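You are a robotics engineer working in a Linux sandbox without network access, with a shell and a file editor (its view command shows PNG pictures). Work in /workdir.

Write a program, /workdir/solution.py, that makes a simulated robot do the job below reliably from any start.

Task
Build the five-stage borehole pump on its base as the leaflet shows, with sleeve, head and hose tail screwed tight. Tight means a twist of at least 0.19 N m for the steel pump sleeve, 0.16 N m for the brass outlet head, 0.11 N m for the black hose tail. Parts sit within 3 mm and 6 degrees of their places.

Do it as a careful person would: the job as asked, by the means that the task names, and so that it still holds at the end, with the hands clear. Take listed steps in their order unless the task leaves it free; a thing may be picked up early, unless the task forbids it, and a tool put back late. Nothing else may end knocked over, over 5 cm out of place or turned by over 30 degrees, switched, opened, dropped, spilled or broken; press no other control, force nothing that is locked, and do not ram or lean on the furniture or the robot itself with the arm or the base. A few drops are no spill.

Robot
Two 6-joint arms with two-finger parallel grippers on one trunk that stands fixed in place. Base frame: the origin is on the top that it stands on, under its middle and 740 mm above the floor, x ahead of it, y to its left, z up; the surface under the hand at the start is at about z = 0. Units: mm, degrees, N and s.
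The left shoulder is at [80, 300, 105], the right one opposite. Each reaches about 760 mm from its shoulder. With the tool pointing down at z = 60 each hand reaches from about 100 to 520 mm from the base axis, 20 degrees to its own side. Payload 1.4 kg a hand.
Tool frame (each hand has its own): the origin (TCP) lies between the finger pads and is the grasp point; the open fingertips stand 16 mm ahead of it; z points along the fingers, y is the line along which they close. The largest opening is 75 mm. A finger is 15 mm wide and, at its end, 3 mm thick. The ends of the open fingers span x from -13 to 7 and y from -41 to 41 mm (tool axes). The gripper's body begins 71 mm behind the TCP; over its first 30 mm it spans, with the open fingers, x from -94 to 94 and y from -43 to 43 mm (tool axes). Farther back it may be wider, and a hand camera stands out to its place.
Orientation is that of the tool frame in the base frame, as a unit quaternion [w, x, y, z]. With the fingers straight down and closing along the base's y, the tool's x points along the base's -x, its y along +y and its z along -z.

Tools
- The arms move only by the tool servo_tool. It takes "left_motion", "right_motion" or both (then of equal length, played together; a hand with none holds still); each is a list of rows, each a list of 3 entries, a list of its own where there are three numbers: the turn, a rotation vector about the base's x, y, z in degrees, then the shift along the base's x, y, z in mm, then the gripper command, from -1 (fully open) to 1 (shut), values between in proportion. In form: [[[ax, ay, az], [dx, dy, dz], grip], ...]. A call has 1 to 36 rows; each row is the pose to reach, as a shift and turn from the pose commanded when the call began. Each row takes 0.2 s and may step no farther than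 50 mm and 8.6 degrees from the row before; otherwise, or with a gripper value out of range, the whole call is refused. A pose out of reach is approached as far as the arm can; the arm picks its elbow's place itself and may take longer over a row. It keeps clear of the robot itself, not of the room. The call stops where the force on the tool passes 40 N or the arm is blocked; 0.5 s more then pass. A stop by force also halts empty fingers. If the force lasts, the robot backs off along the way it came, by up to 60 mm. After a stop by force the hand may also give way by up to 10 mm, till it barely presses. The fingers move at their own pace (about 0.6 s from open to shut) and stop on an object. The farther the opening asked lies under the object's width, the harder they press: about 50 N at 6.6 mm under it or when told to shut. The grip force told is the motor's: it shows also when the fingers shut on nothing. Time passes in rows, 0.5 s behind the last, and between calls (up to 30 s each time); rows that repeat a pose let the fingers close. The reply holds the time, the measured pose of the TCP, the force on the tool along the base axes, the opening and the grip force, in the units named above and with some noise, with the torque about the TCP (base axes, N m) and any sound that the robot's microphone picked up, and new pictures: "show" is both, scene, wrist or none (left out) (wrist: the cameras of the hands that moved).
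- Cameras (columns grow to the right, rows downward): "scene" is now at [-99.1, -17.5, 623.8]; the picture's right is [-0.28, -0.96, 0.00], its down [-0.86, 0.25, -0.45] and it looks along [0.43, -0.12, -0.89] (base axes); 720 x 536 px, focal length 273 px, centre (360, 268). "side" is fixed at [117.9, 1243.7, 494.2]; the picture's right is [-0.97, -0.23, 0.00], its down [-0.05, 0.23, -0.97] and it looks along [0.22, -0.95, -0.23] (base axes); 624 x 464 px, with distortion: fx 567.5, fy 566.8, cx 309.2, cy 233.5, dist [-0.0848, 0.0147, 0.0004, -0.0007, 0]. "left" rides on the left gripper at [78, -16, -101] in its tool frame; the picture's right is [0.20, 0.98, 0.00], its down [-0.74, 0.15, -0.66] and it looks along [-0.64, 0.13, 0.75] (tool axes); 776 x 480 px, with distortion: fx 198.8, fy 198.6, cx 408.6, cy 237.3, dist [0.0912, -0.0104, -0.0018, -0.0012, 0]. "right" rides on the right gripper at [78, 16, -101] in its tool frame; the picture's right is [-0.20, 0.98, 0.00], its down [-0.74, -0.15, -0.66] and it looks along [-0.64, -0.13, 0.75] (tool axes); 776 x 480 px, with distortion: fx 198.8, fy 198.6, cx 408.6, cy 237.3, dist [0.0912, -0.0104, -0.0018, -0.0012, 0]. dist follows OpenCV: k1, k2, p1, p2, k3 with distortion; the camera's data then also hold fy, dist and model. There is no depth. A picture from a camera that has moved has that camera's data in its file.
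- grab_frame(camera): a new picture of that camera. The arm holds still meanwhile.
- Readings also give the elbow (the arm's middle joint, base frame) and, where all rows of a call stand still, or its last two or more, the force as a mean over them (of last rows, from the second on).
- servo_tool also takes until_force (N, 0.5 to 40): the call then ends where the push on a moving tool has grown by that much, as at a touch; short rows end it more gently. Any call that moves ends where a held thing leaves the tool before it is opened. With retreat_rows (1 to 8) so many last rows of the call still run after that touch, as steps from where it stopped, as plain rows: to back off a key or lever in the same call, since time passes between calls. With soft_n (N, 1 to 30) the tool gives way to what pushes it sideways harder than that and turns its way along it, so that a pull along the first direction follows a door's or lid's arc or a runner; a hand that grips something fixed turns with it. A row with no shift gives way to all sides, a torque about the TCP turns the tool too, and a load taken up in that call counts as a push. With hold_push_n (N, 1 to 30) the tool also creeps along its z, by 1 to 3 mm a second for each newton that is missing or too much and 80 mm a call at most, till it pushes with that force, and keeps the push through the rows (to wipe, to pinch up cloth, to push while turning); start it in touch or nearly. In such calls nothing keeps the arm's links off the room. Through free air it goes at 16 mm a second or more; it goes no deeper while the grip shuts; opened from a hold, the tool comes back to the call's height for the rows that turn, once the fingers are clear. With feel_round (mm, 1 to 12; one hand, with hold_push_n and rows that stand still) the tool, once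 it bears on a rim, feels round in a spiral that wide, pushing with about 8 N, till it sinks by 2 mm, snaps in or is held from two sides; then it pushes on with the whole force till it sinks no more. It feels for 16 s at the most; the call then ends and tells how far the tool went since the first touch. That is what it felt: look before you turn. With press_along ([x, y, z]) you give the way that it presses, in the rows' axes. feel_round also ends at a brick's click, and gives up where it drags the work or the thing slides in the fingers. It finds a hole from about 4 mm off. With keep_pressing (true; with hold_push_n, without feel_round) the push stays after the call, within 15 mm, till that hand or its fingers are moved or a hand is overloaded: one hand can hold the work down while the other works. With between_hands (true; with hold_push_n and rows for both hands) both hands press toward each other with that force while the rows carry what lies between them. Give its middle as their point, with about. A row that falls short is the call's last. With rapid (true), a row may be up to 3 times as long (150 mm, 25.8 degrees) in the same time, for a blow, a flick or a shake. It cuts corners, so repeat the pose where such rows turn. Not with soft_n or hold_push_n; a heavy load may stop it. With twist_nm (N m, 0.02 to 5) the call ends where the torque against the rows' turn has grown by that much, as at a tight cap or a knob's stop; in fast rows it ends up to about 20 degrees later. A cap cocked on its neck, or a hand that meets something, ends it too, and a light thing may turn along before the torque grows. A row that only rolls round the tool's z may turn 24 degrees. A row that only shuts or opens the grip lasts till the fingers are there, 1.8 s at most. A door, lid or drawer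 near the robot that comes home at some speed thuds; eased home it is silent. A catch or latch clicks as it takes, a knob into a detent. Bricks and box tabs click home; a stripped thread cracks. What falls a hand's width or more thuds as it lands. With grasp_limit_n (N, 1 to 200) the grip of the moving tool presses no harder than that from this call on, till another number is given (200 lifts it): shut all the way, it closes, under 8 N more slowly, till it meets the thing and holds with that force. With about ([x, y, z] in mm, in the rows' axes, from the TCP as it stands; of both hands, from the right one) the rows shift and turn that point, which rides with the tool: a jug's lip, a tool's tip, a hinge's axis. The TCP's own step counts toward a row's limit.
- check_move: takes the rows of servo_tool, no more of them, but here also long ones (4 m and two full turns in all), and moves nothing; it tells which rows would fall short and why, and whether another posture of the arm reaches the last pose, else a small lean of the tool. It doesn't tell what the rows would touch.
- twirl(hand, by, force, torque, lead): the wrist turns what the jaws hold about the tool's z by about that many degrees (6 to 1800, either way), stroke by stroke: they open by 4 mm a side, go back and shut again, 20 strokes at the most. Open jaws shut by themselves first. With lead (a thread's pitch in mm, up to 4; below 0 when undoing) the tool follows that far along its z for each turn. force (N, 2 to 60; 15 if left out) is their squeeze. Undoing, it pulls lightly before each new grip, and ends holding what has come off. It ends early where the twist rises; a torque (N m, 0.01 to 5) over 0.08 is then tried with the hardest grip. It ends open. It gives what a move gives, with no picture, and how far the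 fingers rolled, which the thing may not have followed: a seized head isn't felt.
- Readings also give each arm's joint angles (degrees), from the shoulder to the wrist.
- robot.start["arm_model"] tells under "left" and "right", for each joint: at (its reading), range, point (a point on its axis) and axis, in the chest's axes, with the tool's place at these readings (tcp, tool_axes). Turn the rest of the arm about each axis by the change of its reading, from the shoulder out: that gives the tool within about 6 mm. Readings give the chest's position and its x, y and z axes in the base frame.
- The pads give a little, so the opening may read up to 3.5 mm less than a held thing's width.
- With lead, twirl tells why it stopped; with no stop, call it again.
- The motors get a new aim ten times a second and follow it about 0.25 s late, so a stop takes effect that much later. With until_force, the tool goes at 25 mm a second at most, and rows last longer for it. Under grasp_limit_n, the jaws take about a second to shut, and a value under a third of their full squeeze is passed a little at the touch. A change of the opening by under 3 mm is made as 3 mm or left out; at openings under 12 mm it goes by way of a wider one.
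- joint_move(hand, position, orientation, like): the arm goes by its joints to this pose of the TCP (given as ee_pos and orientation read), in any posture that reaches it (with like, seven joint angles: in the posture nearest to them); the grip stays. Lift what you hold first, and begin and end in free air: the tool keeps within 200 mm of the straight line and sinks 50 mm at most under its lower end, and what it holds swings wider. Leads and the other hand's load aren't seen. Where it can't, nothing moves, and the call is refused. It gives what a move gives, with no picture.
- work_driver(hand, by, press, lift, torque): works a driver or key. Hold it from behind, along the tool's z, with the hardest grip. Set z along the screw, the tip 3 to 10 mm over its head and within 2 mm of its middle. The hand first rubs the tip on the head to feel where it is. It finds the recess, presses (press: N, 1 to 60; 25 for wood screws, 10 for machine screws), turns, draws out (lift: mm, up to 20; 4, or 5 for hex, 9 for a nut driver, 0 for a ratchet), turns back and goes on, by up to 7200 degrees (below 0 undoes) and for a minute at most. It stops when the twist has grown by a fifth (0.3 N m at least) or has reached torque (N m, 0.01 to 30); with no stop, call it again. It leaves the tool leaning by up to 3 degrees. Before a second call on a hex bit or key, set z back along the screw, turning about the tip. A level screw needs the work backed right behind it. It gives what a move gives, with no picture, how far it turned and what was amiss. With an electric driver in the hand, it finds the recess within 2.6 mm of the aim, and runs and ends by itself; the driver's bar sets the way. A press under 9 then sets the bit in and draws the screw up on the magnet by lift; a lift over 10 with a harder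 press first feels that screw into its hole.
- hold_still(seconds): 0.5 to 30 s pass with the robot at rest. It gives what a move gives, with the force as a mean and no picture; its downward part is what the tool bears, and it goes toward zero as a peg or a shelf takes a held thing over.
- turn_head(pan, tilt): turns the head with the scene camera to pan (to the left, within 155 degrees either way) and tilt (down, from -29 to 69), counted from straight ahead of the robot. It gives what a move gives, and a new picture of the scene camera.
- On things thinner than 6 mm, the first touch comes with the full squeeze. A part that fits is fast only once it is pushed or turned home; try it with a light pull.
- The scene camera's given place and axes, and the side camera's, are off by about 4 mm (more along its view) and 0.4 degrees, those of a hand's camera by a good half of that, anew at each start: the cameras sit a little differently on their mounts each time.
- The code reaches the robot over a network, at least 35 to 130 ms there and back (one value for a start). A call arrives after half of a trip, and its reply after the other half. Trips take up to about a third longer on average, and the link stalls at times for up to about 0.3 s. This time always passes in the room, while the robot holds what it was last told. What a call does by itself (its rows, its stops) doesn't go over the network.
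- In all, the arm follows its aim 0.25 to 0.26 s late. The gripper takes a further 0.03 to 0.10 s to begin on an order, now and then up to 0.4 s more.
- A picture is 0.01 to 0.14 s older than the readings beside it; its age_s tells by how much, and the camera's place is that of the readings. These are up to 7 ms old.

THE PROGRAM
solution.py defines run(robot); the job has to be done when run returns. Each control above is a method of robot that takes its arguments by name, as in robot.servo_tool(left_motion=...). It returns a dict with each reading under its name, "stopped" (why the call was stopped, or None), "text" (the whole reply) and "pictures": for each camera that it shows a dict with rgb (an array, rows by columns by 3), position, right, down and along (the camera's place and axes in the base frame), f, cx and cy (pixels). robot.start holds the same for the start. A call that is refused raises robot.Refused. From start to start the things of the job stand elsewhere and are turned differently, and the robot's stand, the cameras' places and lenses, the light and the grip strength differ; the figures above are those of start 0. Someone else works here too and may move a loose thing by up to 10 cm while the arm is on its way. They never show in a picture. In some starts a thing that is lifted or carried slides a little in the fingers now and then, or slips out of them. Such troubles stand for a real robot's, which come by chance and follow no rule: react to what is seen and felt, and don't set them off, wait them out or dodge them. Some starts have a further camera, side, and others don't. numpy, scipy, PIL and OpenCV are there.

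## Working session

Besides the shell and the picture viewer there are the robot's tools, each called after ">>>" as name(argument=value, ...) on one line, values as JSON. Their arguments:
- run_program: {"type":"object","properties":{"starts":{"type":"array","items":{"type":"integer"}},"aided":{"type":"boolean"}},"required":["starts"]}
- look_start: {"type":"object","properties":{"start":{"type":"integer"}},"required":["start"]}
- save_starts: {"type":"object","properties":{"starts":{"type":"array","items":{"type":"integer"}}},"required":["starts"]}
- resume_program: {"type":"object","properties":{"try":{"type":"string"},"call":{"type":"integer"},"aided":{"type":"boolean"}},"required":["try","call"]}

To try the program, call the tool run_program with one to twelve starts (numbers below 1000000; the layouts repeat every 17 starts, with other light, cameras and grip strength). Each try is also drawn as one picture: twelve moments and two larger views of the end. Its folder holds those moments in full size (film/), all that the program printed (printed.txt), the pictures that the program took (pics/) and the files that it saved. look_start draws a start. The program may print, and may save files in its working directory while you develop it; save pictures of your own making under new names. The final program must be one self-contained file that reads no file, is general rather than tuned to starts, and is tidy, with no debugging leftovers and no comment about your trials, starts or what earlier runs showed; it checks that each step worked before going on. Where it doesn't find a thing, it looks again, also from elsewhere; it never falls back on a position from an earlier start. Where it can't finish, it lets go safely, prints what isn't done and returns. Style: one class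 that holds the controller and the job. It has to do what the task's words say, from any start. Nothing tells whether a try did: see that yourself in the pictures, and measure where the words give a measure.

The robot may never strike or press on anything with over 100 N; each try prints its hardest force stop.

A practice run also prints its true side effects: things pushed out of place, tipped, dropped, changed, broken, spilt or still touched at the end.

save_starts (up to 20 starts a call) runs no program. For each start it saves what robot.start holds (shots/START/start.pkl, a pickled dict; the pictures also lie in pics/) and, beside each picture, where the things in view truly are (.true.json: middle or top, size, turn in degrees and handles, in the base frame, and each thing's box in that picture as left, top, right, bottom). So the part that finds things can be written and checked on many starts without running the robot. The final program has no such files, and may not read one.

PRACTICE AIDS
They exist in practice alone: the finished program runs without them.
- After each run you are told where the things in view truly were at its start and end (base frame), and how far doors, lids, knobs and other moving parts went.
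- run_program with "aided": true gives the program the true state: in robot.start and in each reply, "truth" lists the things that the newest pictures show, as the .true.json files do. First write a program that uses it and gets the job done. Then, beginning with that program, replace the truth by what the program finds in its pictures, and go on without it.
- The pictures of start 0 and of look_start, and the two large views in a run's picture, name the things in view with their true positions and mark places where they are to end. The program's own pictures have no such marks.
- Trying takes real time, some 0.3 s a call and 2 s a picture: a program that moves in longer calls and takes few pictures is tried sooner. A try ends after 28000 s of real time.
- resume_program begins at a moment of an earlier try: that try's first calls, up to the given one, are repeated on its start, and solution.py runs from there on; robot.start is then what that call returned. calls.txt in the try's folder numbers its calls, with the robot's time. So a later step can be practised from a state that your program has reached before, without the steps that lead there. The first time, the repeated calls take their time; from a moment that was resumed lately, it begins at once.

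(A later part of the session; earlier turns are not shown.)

>>> run_program(starts=[10,0,4], aided=true)

```text
start 10: the program ran to its end; ended at 43 s after 16 calls; force stops 0; side effects: none; picture: runs/014_start10/film.png
truly, at the start (base frame, mm): strainer ring middle [432.0, 223.0, 15.0], turned 180.0 degrees; orange stage impeller middle [194.0, -96.0, 9.0], turned -2.0 degrees; grey diffuser middle [375.0, -97.0, 10.0], turned 55.0 degrees; orange stage impeller middle [345.0, 168.0, 9.0], turned 151.0 degrees; grey diffuser middle [502.0, -70.0, 10.0], turned -82.0 degrees; orange stage impeller middle [291.0, 71.0, 9.0], turned -180.0 degrees; grey diffuser middle [468.0, 46.0, 10.0], turned 12.0 degrees; orange stage impeller middle [186.0, 212.0, 9.0], turned -156.0 degrees; grey diffuser middle [475.0, 130.0, 10.0], turned -27.0 degrees; orange stage impeller middle [269.0, 282.0, 9.0], turned -29.0 degrees; grey diffuser middle [308.0, -234.0, 10.0], turned 123.0 degrees; white bearing spider middle [408.0, 489.0, 6.0], turned -94.0 degrees; red check valve middle [626.0, -147.0, 13.0], turned -6.0 degrees; steel pump sleeve middle [582.0, 451.0, 30.0], turned -86.0 degrees; brass outlet head middle [556.0, -321.0, 19.0], turned -81.0 degrees; black hose tail middle [438.0, -273.0, 23.0], turned 122.0 degrees
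truly, at the end (base frame, mm): strainer ring middle [432.0, 223.0, 15.0], turned 180.0 degrees; orange stage impeller middle [194.0, -96.0, 9.0], turned -2.0 degrees; grey diffuser middle [375.0, -97.0, 10.0], turned 55.0 degrees; orange stage impeller middle [345.0, 168.0, 9.0], turned 151.0 degrees; grey diffuser middle [502.0, -70.0, 10.0], turned -82.0 degrees; orange stage impeller middle [291.0, 71.0, 9.0], turned -180.0 degrees; grey diffuser middle [468.0, 46.0, 10.0], turned 12.0 degrees; orange stage impeller middle [186.0, 212.0, 9.0], turned -156.0 degrees; grey diffuser middle [475.0, 130.0, 10.0], turned -27.0 degrees; orange stage impeller middle [269.0, 282.0, 9.0], turned -29.0 degrees; grey diffuser middle [308.0, -234.0, 10.0], turned 123.0 degrees; white bearing spider middle [408.0, 489.0, 6.0], turned -94.0 degrees; red check valve middle [626.0, -147.0, 13.0], turned -6.0 degrees; steel pump sleeve middle [582.0, 451.0, 30.0], turned -86.0 degrees; brass outlet head middle [556.0, -321.0, 19.0], turned -81.0 degrees; black hose tail middle [438.0, -273.0, 23.0], turned 122.0 degrees

start 0: the program ran to its end; ended at 200 s after 103 calls; force stops 0; side effects: bore diffuser2 is still touched; picture: runs/014_start0/film.png
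truly, at the start (base frame, mm): strainer ring middle [620.0, 354.0, 15.0], turned -159.0 degrees; orange stage impeller middle [477.0, -60.0, 9.0], turned 16.0 degrees; grey diffuser middle [241.0, -212.0, 10.0], turned -24.0 degrees; orange stage impeller middle [331.0, 183.0, 9.0], turned 170.0 degrees; grey diffuser middle [384.0, -138.0, 10.0], turned -103.0 degrees; orange stage impeller middle [370.0, 257.0, 9.0], turned 167.0 degrees; grey diffuser middle [352.0, -476.0, 10.0], turned 175.0 degrees; orange stage impeller middle [376.0, 111.0, 9.0], turned -81.0 degrees; grey diffuser middle [408.0, -392.0, 10.0], turned -75.0 degrees; orange stage impeller middle [299.0, 82.0, 9.0], turned -155.0 degrees; grey diffuser middle [466.0, -256.0, 10.0], turned 17.0 degrees; white bearing spider middle [515.0, 268.0, 6.0], turned -93.0 degrees; red check valve middle [322.0, -351.0, 13.0], turned -140.0 degrees; steel pump sleeve middle [240.0, -19.0, 30.0], turned -163.0 degrees; brass outlet head middle [466.0, 57.0, 19.0], turned -85.0 degrees; black hose tail middle [215.0, -310.0, 23.0], turned -154.0 degrees
truly, at the end (base frame, mm): strainer ring middle [370.0, -20.0, 47.0], turned 143.0 degrees; orange stage impeller middle [477.0, -60.0, 9.0], turned 16.0 degrees; grey diffuser middle [241.0, -212.0, 10.0], turned -24.0 degrees; orange stage impeller middle [370.0, -20.0, 81.0], turned 148.0 degrees; grey diffuser middle [384.0, -138.0, 10.0], turned -103.0 degrees; orange stage impeller middle [370.0, 257.0, 9.0], turned 167.0 degrees; grey diffuser middle [373.0, -19.0, 92.0], turned -112.0 degrees; orange stage impeller middle [376.0, 111.0, 9.0], turned -81.0 degrees; grey diffuser middle [408.0, -392.0, 10.0], turned -75.0 degrees; orange stage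 impeller middle [299.0, 82.0, 9.0], turned -155.0 degrees; grey diffuser middle [466.0, -256.0, 10.0], turned 17.0 degrees; white bearing spider middle [515.0, 268.0, 6.0], turned -93.0 degrees; red check valve middle [322.0, -351.0, 13.0], turned -140.0 degrees; steel pump sleeve middle [240.0, -19.0, 30.0], turned -163.0 degrees; brass outlet head middle [466.0, 57.0, 19.0], turned -85.0 degrees; black hose tail middle [215.0, -310.0, 23.0], turned -154.0 degrees

start 4: the program ran to its end; ended at 153 s after 104 calls; force stops 0; side effects: bore strainer is still touched; picture: runs/014_start4/film.png
truly, at the start (base frame, mm): strainer ring middle [409.0, 316.0, 15.0], turned -162.0 degrees; orange stage impeller middle [578.0, 189.0, 9.0], turned -116.0 degrees; grey diffuser middle [217.0, -202.0, 10.0], turned 84.0 degrees; orange stage impeller middle [180.0, 165.0, 9.0], turned 54.0 degrees; grey diffuser middle [273.0, -349.0, 10.0], turned 25.0 degrees; orange stage impeller middle [296.0, 116.0, 9.0], turned 118.0 degrees; grey diffuser middle [414.0, -220.0, 10.0], turned 155.0 degrees; orange stage impeller middle [374.0, 198.0, 9.0], turned -33.0 degrees; grey diffuser middle [473.0, -93.0, 10.0], turned 120.0 degrees; orange stage impeller middle [407.0, 126.0, 9.0], turned 164.0 degrees; grey diffuser middle [408.0, -475.0, 10.0], turned 143.0 degrees; white bearing spider middle [285.0, -21.0, 6.0], turned -96.0 degrees; red check valve middle [162.0, -434.0, 13.0], turned 41.0 degrees; steel pump sleeve middle [398.0, 28.0, 64.0], turned -76.0 degrees; brass outlet head middle [444.0, -318.0, 19.0], turned 27.0 degrees; black hose tail middle [497.0, -464.0, 23.0], turned -48.0 degrees
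truly, at the end (base frame, mm): strainer ring middle [386.0, -124.0, 89.0], turned 87.0 degrees; orange stage impeller middle [578.0, 189.0, 9.0], turned -116.0 degrees; grey diffuser middle [217.0, -202.0, 10.0], turned 84.0 degrees; orange stage impeller middle [180.0, 165.0, 9.0], turned 54.0 degrees; grey diffuser middle [273.0, -349.0, 10.0], turned 25.0 degrees; orange stage impeller middle [296.0, 116.0, 9.0], turned 118.0 degrees; grey diffuser middle [414.0, -220.0, 10.0], turned 155.0 degrees; orange stage impeller middle [374.0, 198.0, 9.0], turned -33.0 degrees; grey diffuser middle [473.0, -93.0, 10.0], turned 120.0 degrees; orange stage impeller middle [407.0, 126.0, 9.0], turned 164.0 degrees; grey diffuser middle [408.0, -475.0, 10.0], turned 143.0 degrees; white bearing spider middle [285.0, -21.0, 6.0], turned -96.0 degrees; red check valve middle [162.0, -434.0, 13.0], turned 41.0 degrees; steel pump sleeve middle [398.0, 28.0, 64.0], turned -76.0 degrees; brass outlet head middle [444.0, -318.0, 19.0], turned 27.0 degrees; black hose tail middle [497.0, -464.0, 23.0], turned -48.0 degrees
```

```bash
cd /workdir; for n in 10 0 4; do echo START $n; grep -v -e kept -e "sight True" runs/014_start$n/out.txt | cut -c1-130 | awk '{ if ($3=="==") printf "\n%s",$0; else if ($3=="seated"||$3=="TRUE") {$1="";$2="";printf "%s",$0} else if ($3=="True") printf " | %s",substr($0,index($0,"seat"),42); else printf "\n%s",$0 }'; echo; done
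```

```text
START 10

[6 5s] == strainer left 44 19 [442. 230.   0.]
[8 17s] pick failed
[10 23s] == strainer left 44 19 [442. 230.   0.]
[12 31s] pick failed
[14 37s] == strainer left 44 19 [442. 230.   0.]
[16 43s] pick failed
real 51 cpu 23
START 0

[6 5s] == strainer left 44 26 [635. 364.   0.] | seat 31.0 l [ 2.3 -0.8 56. ] tilt [-0.1 -0  seated [ 0.22 -0.04 0.57 0.66 0.2 0. ]  TRUE [('stra', [370.0, -20.0], [32.0, 62.0], 143.0, 0)]
[39 64s] == impeller left 40 19 [336. 189.   0.] | seat 70.4 l [ 2.3 -0.8 72.8] tilt [-0.4  0  seated [-0.29 -0.35 1.56 -1.16 -0.76 -0. ]  TRUE [('impe', [370.0, -20.0], [72.0, 91.0], 148.0, 0)]
[67 114s] == diffuser right 42 19 [ 354. -473.    0.]
[69 126s] pick failed
[71 132s] == diffuser right 42 19 [ 354. -473.    0.]
[73 144s] pick failed
[75 150s] == diffuser right 42 19 [ 354. -473.    0.]
[89 177s]   sight False [0. 0. 0.] held [10.3  0.  18.1] -42.0
[102 200s] False seat 70.4 r [-2.2  3.1 85.9] tilt [-1.5 -0.8] F [-4.2  1.5  9.4] [ 0.17  0.09 -0.01] o 52.9  TRUE [('diff', [373.0, -19.0], [80.0, 105.0], -112.0, 5)]
real 212 cpu 58
START 4

[6 5s] == strainer left 44 35 [413. 317.   0.]
[18 34s]   sight False [0. 0. 0.] held [17.8  0.  27. ] -45.0
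[21 39s]   sight False [0. 0. 0.] held [18.2  0.  26.4] -45.5
[23 41s]   sight False [0. 0. 0.] held [18.1  0.  26.4] -45.4
[25 43s]   sight False [0. 0. 0.] held [18.2 -0.  26.4] -45.5
[28 49s]   sight False [0. 0. 0.] held [18.8  0.  25.6] -47.8
[30 51s]   sight False [0. 0. 0.] held [18.8 -0.  25.5] -47.8
[32 53s]   sight False [0. 0. 0.] held [18.8  0.  25.5] -47.8
[35 58s]   sight False [0. 0. 0.] held [19.   0.  25.4] -48.5
[37 60s]   sight False [0. 0. 0.] held [18.9 -0.  25.4] -48.6
[39 62s]   sight False [0. 0. 0.] held [18.8  0.  25.5] -48.6
[42 68s]   sight False [0. 0. 0.] held [19.1 -0.  25.2] -49.1
[44 70s]   sight False [0. 0. 0.] held [19.  -0.  25.2] -49.1
[46 72s]   sight False [0. 0. 0.] held [19.  -0.  25.2] -49.1
[49 78s]   sight False [0. 0. 0.] held [19.1  0.  25.1] -49.3
[51 80s]   sight False [0. 0. 0.] held [19.1  0.  25. ] -49.3
[53 82s]   sight False [0. 0. 0.] held [19.2 -0.  25. ] -49.3
[56 87s]   sight False [0. 0. 0.] held [19.2  0.  25.1] -49.7
[58 89s]   sight False [0. 0. 0.] held [19.1 -0.  25.2] -49.7
[60 91s]   sight False [0. 0. 0.] held [19.  -0.  25.3] -49.7
[63 97s]   sight False [0. 0. 0.] held [19.2  0.  24.9] -50.0
[65 99s]   sight False [0. 0. 0.] held [19.2  0.  24.9] -50.0
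[67 101s]   sight False [0. 0. 0.] held [19.2  0.  25. ] -50.0
[70 106s]   sight False [0. 0. 0.] held [19.3  0.  24.9] -50.3
[72 108s]   sight False [0. 0. 0.] held [19.3  0.  24.8] -50.3
[74 110s]   sight False [0. 0. 0.] held [19.3  0.  24.8] -50.3
[77 116s]   sight False [0. 0. 0.] held [19.4  0.  24.8] -50.5
[79 118s]   sight False [0. 0. 0.] held [19.4 -0.  24.8] -50.6
[81 120s]   sight False [0. 0. 0.] held [19.4 -0.  24.8] -50.6
[84 126s]   sight False [0. 0. 0.] held [20.4  0.  22.6] -52.0
[86 128s]   sight False [0. 0. 0.] held [20.4  0.  22.7] -52.0
[88 130s]   sight False [0. 0. 0.] held [20.4  0.  22.7] -52.0
[91 136s]   sight False [0. 0. 0.] held [20.4  0.  22.7] -52.1
[93 138s]   sight False [0. 0. 0.] held [20.4 -0.  22.7] -52.1
[95 140s]   sight False [0. 0. 0.] held [20.3  0.  22.8] -52.1
[98 146s]   sight False [0. 0. 0.] held [20.3  0.  22.8] -52.1
[100 148s]   sight False [0. 0. 0.] held [20.3 -0.  22.7] -52.0
[103 153s] False seat 31.0 l [ 8.8  6.3 78.1] tilt [-3.6  0.1] F [-1.7 -0.8  4.5] [-0.02  0.15 -0.1 ] o 58.7  TRUE [('stra', [386.0, -124.0], [71.0, 106.0], 87.0, 3)]
real 209 cpu 42
```

```bash
cd /workdir; ls dev dev/src; wc -l dev/src/*.py; cat dev/mk.sh
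```

```text
dev:
__pycache__
ba.py
dbg.py
dims.py
e1.py
e2.py
e3.py
e4.py
e5.py
kin.py
lib0.py
mk.sh
mont.py
show.py
sol.py
src
stack.py
t1.py
t10.py
t11.py
t12.py
t13.py
t14.py
t15.py
t16.py
t17.py
t18.py
t19.py
t2.py
t20.py
t21.py
t22.py
t23.py
t3.py
t4.py
t5.py
t6.py
t7.py
t8.py
t9.py
trail.py
vis.py
x1.py
x2.py
x3.py
x4.py
x5.py
x6.py

dev/src:
a_geometry.py
b_vision.py
c_arm.py
d_job.py
  233 dev/src/a_geometry.py
  277 dev/src/b_vision.py
  155 dev/src/c_arm.py
  553 dev/src/d_job.py
 1218 total
#!/bin/sh
# mk.sh [final | dev | EXPERIMENT.py]
cd /workdir/dev
cat src/a_*.py src/b_*.py src/c_*.py src/d_*.py > sol.py
case "$1" in
 final) cp sol.py ../solution.py;;
 dev) cat sol.py trail.py > ../solution.py;;
 "") ;;
 *) cat sol.py trail.py $1 > ../solution.py;;
esac
python3 -m py_compile sol.py ../solution.py
```

```bash
cd /workdir; cat dev/src/a_geometry.py dev/src/c_arm.py
```

```text
"""Builds the five-stage borehole pump with two arms, by model-based vision and gentle pushes."""
from functools import lru_cache
from types import SimpleNamespace

import cv2
import numpy as np
from scipy.optimize import least_squares
from scipy.spatial import cKDTree
from scipy.spatial.transform import Rotation

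# ---------------------------------------------------------------- frames (mm, degrees)

UP = np.array([0.0, 0.0, 1.0])
inv = np.linalg.inv
norm = np.linalg.norm


def unit(vector):
    return vector / np.maximum(norm(vector, axis=-1, keepdims=True), 1e-9)


def rot(degrees):
    return cv2.Rodrigues(np.radians(np.asarray(degrees, float)))[0]


def rotvec(matrix):
    return np.degrees(Rotation.from_matrix(matrix[:3, :3]).as_rotvec())


def pose(place=(0, 0, 0), axes=np.eye(3)):
    frame = np.eye(4)
    frame[:3, :3], frame[:3, 3] = axes, place
    return frame


def spun(degrees):
    return pose(axes=rot(UP * degrees))


def apply(frame, points):
    return np.asarray(points) @ frame[:3, :3].T + frame[:3, 3]


def nudged(frame, step):
    return pose(frame[:3, 3] + step[:3], rot(step[3:]) @ frame[:3, :3])


def offset(frame, start):
    """The shift and turn that nudge start onto frame."""
    return np.r_[frame[:3, 3] - start[:3, 3], rotvec(frame[:3, :3] @ start[:3, :3].T)]


def bearing(vector):
    return np.degrees(np.arctan2(vector[1], vector[0]))


def heading(degrees):
    return rot(UP * degrees)[:, 0]


def leaning(pitch):
    """Tool axes with the fingers down, tipped toward x by pitch."""
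    return rot([0, -pitch, 0]) @ np.diag([-1.0, 1, -1])


def box(xs, ys, zs):
    return np.array([(x, y, z) for x in xs for y in ys for z in zs], float)


# ---------------------------------------------------------------- the parts

# Sections of the turned parts: radius, height, and whether that corner shows as an edge
# (1: always, 0: where it forms the silhouette, -1: never).
PROFILES = {
    "base": ((0, 7.6, 0), (40, 7.6, 0), (40, 21.5, 0), (32, 21.6, 1), (32, 30.9, 1), (26, 30.9, 0),
             (26, 57.7, 0), (26.6, 57.7, 1), (26.6, 68.5, 0), (26.5, 70.4, 1), (0, 70.4, 0)),
    "shaft": ((0, 0, 0), (5.6, 0, 0), (5.6, 92.6, 0), (3.95, 94.6, 0), (3.95, 106.9, 1), (0, 106.9, 0)),
    "strainer": ((28.4, 0, 0), (30, 0, 1), (30, 30, 1), (28.2, 30, 1)),
    "impeller": ((5.8, 0, 0), (20, 0.8, 0), (21, 0.8, 1), (21, 8.4, 1), (10.9, 8.4, 1), (10.9, 4, 0), (8.4, 4, 0),
                 (8.4, 17.4, 1), (6.8, 18.8, 0), (5.5, 18.8, 0)),
    "diffuser": ((24.7, 0, 0), (27, 0, 1), (27, 17.5, 1), (25.4, 19, 0), (23.4, 19, 0), (23.4, 17, 0),
                 (11.5, 17, 0), (11.5, 19, 0), (9, 19, 1), (9, 12.7, 0), (24.5, 12.7, 0)),
    "spider": ((22.3, 0, -1), (27, 0, 1), (27, 10.7, 0), (26, 11.9, 0), (22, 11.9, 1)),
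    "sleeve": ((28, 0, 1), (30, 0, 1), (30, 127, 1), (28, 127, 1)),
    "head": ((8, 0, 0), (27.2, 0, 1), (27.2, 9.7, 0), (30, 9.7, 1), (30, 18.9, 1), (21.1, 27, 1), (16.7, 27, 0),
             (16.7, 37, 0), (15.7, 38, 0), (14.3, 38, 1), (14.3, 27, 0), (8, 27, 0)),
    "valve": ((0, 0, 0), (12, 0, 0), (12.9, 3.7, 1), (12.8, 5.7, 0), (5.9, 5.7, 0), (5.9, 24.6, 0), (4.6, 26, 0),
              (0, 26, 0)),
    "tail": ((17, 0, 0), (20.5, 0, 1), (20.5, 13, 0), (18.9, 16.4, 0), (9.9, 20, 0), (11.7, 22.4, -1), (10.5, 30, 0),
             (11.7, 30, -1), (10.2, 37.8, 0), (11.6, 37.8, -1), (9.9, 46, 0), (7.4, 46, 0), (7.4, 14, 0), (17, 11, 0)),
}

# Brightness, redness and yellowness against the bench's wood: lowest, highest, share of the outline.
COLOURS = {
    "strainer": ((-1.0, -0.15, -0.18), (0.4, -0.03, -0.05), 0.55),
    "impeller": ((-2, 0.27, 0.3), (1, 0.8, 2.2), 0.8),
    "diffuser": ((-0.8, -0.25, -0.29), (0.25, -0.13, -0.17), 0.75),
    "spider": ((0.2, -0.2, -0.2), (1, -0.07, -0.06), 0.45),
    "sleeve": ((-0.7, -0.19, -0.21), (0.9, -0.04, -0.05), 0.65),
    "head": ((-1.1, -0.1, 0.2), (0.8, 0.22, 1.2), 0.75),
    "valve": ((-1.2, 0.55, -0.12), (0.3, 1.4, 0.25), 0.7),
    "tail": ((-1.8, -0.2, -0.25), (-0.55, -0.04, -0.08), 0.75),
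    "wood": ((-0.6, -0.04, -0.04), (0.35, 0.04, 0.04), 1),
}

WEIGHTS = {"strainer": 0.5, "sleeve": 2.5, "head": 2.0}  # N

SHAFT_FOOT = 70.4
SHAFT_TOP = 177.3
BARE_BASE = (("base", 0), ("shaft", SHAFT_FOOT))


def height(kind):
    return max(z for _, z, _ in PROFILES[kind])


def radius(kind):
    return max(r for r, _, _ in PROFILES[kind])


def middle(kind, frame):
    return apply(frame, UP * height(kind) / 2)


def resting(kind, spot, lie):
    """A part's frame on the bench. lie is "up", "down", or the bearing of its axis when on its side."""
    if lie == "up":
        return pose((*spot[:2], 0))
    if lie == "down":
        return pose((*spot[:2], height(kind)), rot([180, 0, 0]))
    return pose((*spot[:2], radius(kind)), rot(UP * lie) @ rot([0, 90, 0])) @ pose(-UP * height(kind) / 2)


def rims(kind, frame):
    turn = np.linspace(0, 2 * np.pi, 24, endpoint=False)
    return apply(frame, [np.c_[r * np.cos(turn), r * np.sin(turn), 0 * turn + z] for r, z, _ in PROFILES[kind]])


@lru_cache(None)
def section(kind):
    """The part's section as a mask of 0.1 mm cells, a little shrunk."""
    corners = np.array(PROFILES[kind])[:, :2]
    grid = np.zeros((int(height(kind) * 10) + 41, int(radius(kind) * 10) + 21), np.uint8)
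    cv2.fillPoly(grid, [np.round(corners * 10 + [0, 20]).astype(np.int32)], 1)
    return cv2.erode(grid, np.ones((5, 5), np.uint8))


def covered(kind, points, eye):
    """Which of the points the part hides from the eye, all in the part's frame."""
    grid = section(kind)
    ray = unit(eye - points)
    half = np.array([grid.shape[1], grid.shape[1], grid.shape[0] / 2]) / 10
    slabs = (np.array([-half, half])[:, None] + UP * (half[2] - 2) - points) / np.where(abs(ray) < 1e-6, 1e-6, ray)
    near = np.maximum(slabs.min(0).max(1), 0)
    far = np.minimum(slabs.max(0).min(1), norm(eye - points, axis=1))
    steps = (near[:, None] + (far - near)[:, None] * np.linspace(0, 1, 80) ** 1.3).astype(np.float32)
    x, y, z = (10 * points.T).astype(np.float32)[..., None] + steps * (10 * ray.T).astype(np.float32)[..., None]
    return cv2.remap(grid, np.sqrt(x * x + y * y), z + 20, cv2.INTER_NEAREST).any(1) & (far > near)


def strokes(corners, spacing):
    """Points along a polyline, each followed by its tangent."""
    corners, rows = np.array(corners, float), []
    for first, last in zip(corners, corners[1:]):
        count = max(1, int(norm(last - first) / spacing))
        share = (np.arange(count)[:, None] + 0.5) / count
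        rows.append(np.c_[first + share * (last - first), unit(last - first) + 0 * share])
    return np.vstack(rows)


def circle(centre, size, spacing, start=0.0):
    turn = start + np.linspace(0, 2 * np.pi, max(8, int(2 * np.pi * size / spacing)), endpoint=False)
    out = np.c_[np.cos(turn), np.sin(turn), 0 * turn]
    return np.c_[centre + size * out, np.cross(UP, out)]


def outline(kind, eye, spacing):
    """Points and tangents of a part's rims and flanks, as seen from the eye."""
    profile, rows = PROFILES[kind], []
    toward, away = np.arctan2(eye[1], eye[0]), max(np.hypot(eye[0], eye[1]), 1e-6)
    for (r, z, shows), (r2, z2, _) in zip(profile, profile[1:]):
        grazing = (r + (r2 - r) * (eye[2] - z) / (z2 - z)) / away if z2 - z > 2.5 and r > 0 else 2
        for side in (-1, 1) if abs(grazing) < 1 else ():
            out = heading(np.degrees(toward + side * np.arccos(grazing)))
            rows.append(strokes([out * r + UP * z, out * r2 + UP * z2], spacing))
    corners = np.array(profile)[:, :2]
    for (r, z, shows), before, after in zip(profile, np.roll(corners, 1, 0), np.roll(corners, -1, 0)):
        (dr, dz), (dr2, dz2) = (r, z) - before, after - (r, z)
        if shows > 0 or shows == 0 and r > 0 and dr * dz2 > dz * dr2:
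            ring = circle(UP * z, r, spacing, toward)
            out, up = ring[:, :2] @ eye[:2] / r - r, eye[2] - z
            rows.append(ring if shows else ring[(out * dz - up * dr) * (out * dz2 - up * dr2) < 0])
    if kind == "base":
        rows += plate_outline(eye, spacing)
    return np.vstack(rows)


def plate_outline(eye, spacing):
    """The base's square plate with its label and four washers."""
    label = [(-52, 37.2, 7.5), (-44.5, 37.2, 7.5), (-44.5, -37.2, 7.5), (-52, -37.2, 7.5)]
    rows = [strokes(label + label[:1], spacing)]
    square = np.array([(1, 1, 0), (-1, 1, 0), (-1, -1, 0), (1, -1, 0)])
    for first, last in zip(square, np.roll(square, -1, 0)):
        level = UP * (0 if (first + last) @ eye / 2 > 57.5 else 7.5)
        rows.append(strokes([first * 57.5 + level, last * 57.5 + level], spacing))
        centre = first * 48 + UP * 8
        washer = circle(centre, 7.05, spacing)
        rows.append(washer[(washer[:, :2] - centre[:2]) @ unit((eye - centre)[:2]) > -2])
    return rows


def shape(shown, hiding=()):
    """An edge model of parts on one axis, each given as (kind, height of its foot)."""
    return SimpleNamespace(shown=tuple(shown), hiding=tuple(shown) + tuple(hiding), fixed=None)


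def lone(kind):
    return shape([(kind, 0)])


def edges(model, view, frame):
    """The model's visible edge points and their tangents, in its own frame."""
    if model.fixed is not None:
        return model.fixed
    eye = apply(inv(frame), view.frame[:3, 3])
    spacing = 2 * norm(eye) / view.focal[0]
    rows = np.vstack([outline(kind, eye - UP * z, spacing) + [0, 0, z, 0, 0, 0] for kind, z in model.shown])
    seen = np.ones(len(rows), bool)
    for kind, z in model.hiding:
        seen &= ~covered(kind, rows[:, :3] - UP * z, eye - UP * z)
    return rows[seen]


# ---------------------------------------------------------------- the arms

FRICTION_LAG = np.array([0.36, 0.06, 0.97, 1.08, 0.75, 0.64])  # degrees that each unloaded joint trails its command
STIFFNESS = np.radians([80, 80, 80, 10, 10, 10]) * 1000  # N mm a degree
PARKED = np.array([-15.0, -45, 100, 55, 90, 0])
PAD = np.array([1.0, 0, 8])  # where the pads take hold, in the tool frame
FULL_OPENING = 75.0

# A finger's outline as the hand's camera sees it: x, thickness, z.
FINGER_EDGE = np.array([(-30.7, 0.6, -16), (-15.2, -0.2, 2.1), (-3.9, -0.2, 14.2), (5.9, 0, 14.7),
                        (6.9, 2.3, 14.3), (7.05, 7.1, -12.8), (7.2, 12.05, -25.3)])
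FINGER_KNEE = np.vstack([box([7.2], [0, 7.2], [-13]), box([-31], [0, 7.2], [-16])])
FINGER_BLOCKS = (np.vstack([box([7, -4], [0, 2.5], [14.7]), box([-15], [0], [2]), FINGER_KNEE]),
                 np.vstack([FINGER_KNEE, box([7.5, -45], [0, 24], [-50]), box([7.5, -94], [0, 24], [-62])]))
BODY_BLOCKS = (box([-94, -48, -2], [-68, -23, 23, 68], [-62, -100]), box([-74, -14], [-30, 30], [-100, -150, -200]))


def make_arm(name, start):
    model = start["arm_model"][name]
    chest = pose(start["chest position"], Rotation.from_matrix(np.transpose(start["chest axes"])).as_matrix())
    real = norm(model["axis"], axis=1) > 0.5
    tool = pose(model["tcp"], Rotation.from_matrix(np.transpose(model["tool_axes"])).as_matrix())
    arm = SimpleNamespace(name=name, real=real, zero=np.array(model["at"])[real], tool=chest @ tool,
                          limits=np.array(model["range"])[real], points=apply(chest, np.array(model["point"])[real]),
                          axes=unit(np.array(model["axis"])[real]) @ chest[:3, :3].T,
                          offsets=np.zeros(6), shift=np.zeros(3), sights=[],
                          local=np.zeros(3), grip=-1.0, held=None)
    read_arm(arm, start)
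    arm.aim = arm.joints.copy()
    arm.mount = inv(chain(arm, arm.joints)[0]) @ make_view(start["pictures"][name]).frame
    return arm


def read_arm(arm, reply):
    """Takes the joint angles from the tool's pose, which is told more finely than they are."""
    angles = np.array(reply[arm.name + "_joint angles"])[arm.real]
    axes = Rotation.from_quat(np.roll(reply[arm.name + "_orientation"], -1)).as_matrix()
    exact = solve(arm, pose(reply[arm.name + "_ee_pos"], axes), angles)
    arm.joints = angles if exact is None or abs(exact - angles).max() > 1 else exact
    arm.opening = reply[arm.name + "_opening"]
    arm.force, arm.moment = np.array(reply[arm.name + "_force"]), np.array(reply[arm.name + "_moment"])


def chain(arm, joints):
    """The tool's frame, and each joint's place and axis, by the arm's own model."""
    frame, places, axes = np.eye(4), [], []
    for point, axis, turn in zip(arm.points, arm.axes, joints - arm.zero):
        places.append(frame[:3, :3] @ point + frame[:3, 3])
        axes.append(frame[:3, :3] @ axis)
        turned = rot(axis * turn)
        frame = frame @ pose(point - turned @ point, turned)
    return frame @ arm.tool, np.array(places), np.array(axes)


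def solve(arm, target, joints):
    for _ in range(20):
        tool, places, axes = chain(arm, joints)
        error = np.r_[target[:3, 3] - tool[:3, 3], 200 * cv2.Rodrigues(target[:3, :3] @ tool[:3, :3].T)[0][:, 0]]
        if norm(error) < 0.03:
            return joints
        slopes = np.c_[np.cross(axes, tool[:3, 3] - places), 200 * axes].T
        step = np.degrees(np.linalg.solve(slopes.T @ slopes + 25 * np.eye(6), slopes.T @ error))
        joints = joints + step * min(1, 30 / abs(step).max())
    return None


def tool_at(arm, joints=None):
    """Where the tool truly is at these readings."""
    return pose(arm.shift + arm.local) @ chain(arm, (arm.joints if joints is None else joints) + arm.offsets)[0]


def joints_for(arm, target, near=None, margin=4.0):
    """The readings at which the tool is truly at the target, or None if it is out of reach."""
    if near is None:
        wrist = apply(target, (-44, 0, -166)) - arm.points[0]
        if not 60 < norm(wrist[:2]) < 600:
            return None
        near = np.array([bearing(wrist) * np.sign(arm.axes[0][2]), 10, 100, 30, 90, 0])
    joints = solve(arm, pose(-arm.shift - arm.local) @ target, near + arm.offsets)
    if joints is None:
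        return None
    joints = joints - arm.offsets
    inside = (joints > arm.limits[:, 0] + margin).all() and (joints < arm.limits[:, 1] - margin).all()
    return joints if inside and joints[2] > 20 + margin else None


def command_for(arm, joints, sense, push=0.0):
    """The command that leaves the joints here, after moving in that sense, with the tool pushing down by push (N)."""
    tool, places, axes = chain(arm, joints)
    lag = FRICTION_LAG + [0, 0.003 * norm((places[4] - places[1])[:2]), 0, 0, 0, 0]
    weight = WEIGHTS.get(arm.held.kind, 0) if arm.held else 0
    return joints + lag * sense + np.cross(axes, tool[:3, 3] - places)[:, 2] * (weight - push) / STIFFNESS


def calibrate(arm):
    """Fits the joints' offsets to where the hand's camera was found to be."""
    def misfit(guess):
        arm.offsets, arm.shift = guess[:6], np.r_[guess[6:], 0]
        errors = [root @ offset(seen, tool_at(arm, joints) @ arm.mount @ anchor)
                  for joints, anchor, seen, root in arm.sights]
        return np.r_[np.concatenate(errors), guess / [1.5, 1.5, 1.5, 4, 4, 4, 10, 10]]

    misfit(least_squares(misfit, np.r_[arm.offsets, arm.shift[:2]], loss="soft_l1", f_scale=2).x)


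def hand_blocks(arm, opening):
    """Convex blocks that make up the hand, in the tool frame; the camera and its stalk come last."""
    fingers = [block * [1, side, 1] + [0, side * opening / 2, 0] for block in FINGER_BLOCKS for side in (-1, 1)]
    camera = apply(arm.mount, box([-14, 14], [-14, 14], [-32, 4]))
    stalk = np.vstack([apply(arm.mount, box([-6, 6], [-6, 6], [-20])), box([-20], [-8, 8], [-135, -115])])
    return fingers + list(BODY_BLOCKS) + [camera, stalk]


def link_blocks(arm):
    """Blocks round the arm's foot and links, in the base frame."""
    places = chain(arm, arm.joints + arm.offsets)[1] + arm.shift
    ball = 48 * unit(box([-1, 0, 1], [-1, 0, 1], [-1, 0, 1]))
    foot = places[0] * [1, 1, 0]
    links = [np.vstack([first + ball, last + ball]) for first, last in zip(places, places[1:])]
    return links + [foot + box([-42, 42], [-105, 105], [0, 20])]


def arm_points(arm, joints, opening):
    """Points on the hand, on what it holds and on the links."""
    tool, places, _ = chain(arm, joints + arm.offsets)
    points = [apply(tool, hand_points(arm, opening))]
    spine = [*np.linspace(places[1], places[2], 3)[1:], *np.linspace(places[2], places[3], 4)[1:], places[4]]
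    points += [place + 45 * np.vstack([np.eye(3), -np.eye(3)]) for place in spine]
    if arm.held:
        points.append(rims(arm.held.kind, tool @ arm.held.frame)[:, ::3].reshape(-1, 3))
    return np.vstack(points) + arm.shift


def filled(block):
    """The block's corners and points between them."""
    return np.vstack([block[:, None] * share + block * (1 - share) for share in (0, 0.25, 0.5)]).reshape(-1, 3)


@lru_cache(None)
def sparse(corners):
    points = filled(np.reshape(corners, (-1, 3)))
    return np.vstack([np.reshape(corners, (-1, 3)), points[np.unique(points // 22, axis=0, return_index=True)[1]]])


def hand_points(arm, opening):
    return np.vstack([sparse(tuple(block.ravel())) for block in hand_blocks(arm, round(opening))])


def clearance(points, posts):
    """The least gap between the points and upright posts, given as x, y, radius, top."""
    beside = norm(points[:, None, :2] - posts[:, :2], axis=2) - posts[:, 2]
    above = points[:, 2:] - posts[:, 3]
    return np.where((beside > 0) & (above > 0), np.hypot(beside, above), np.maximum(beside, above)).min()
```

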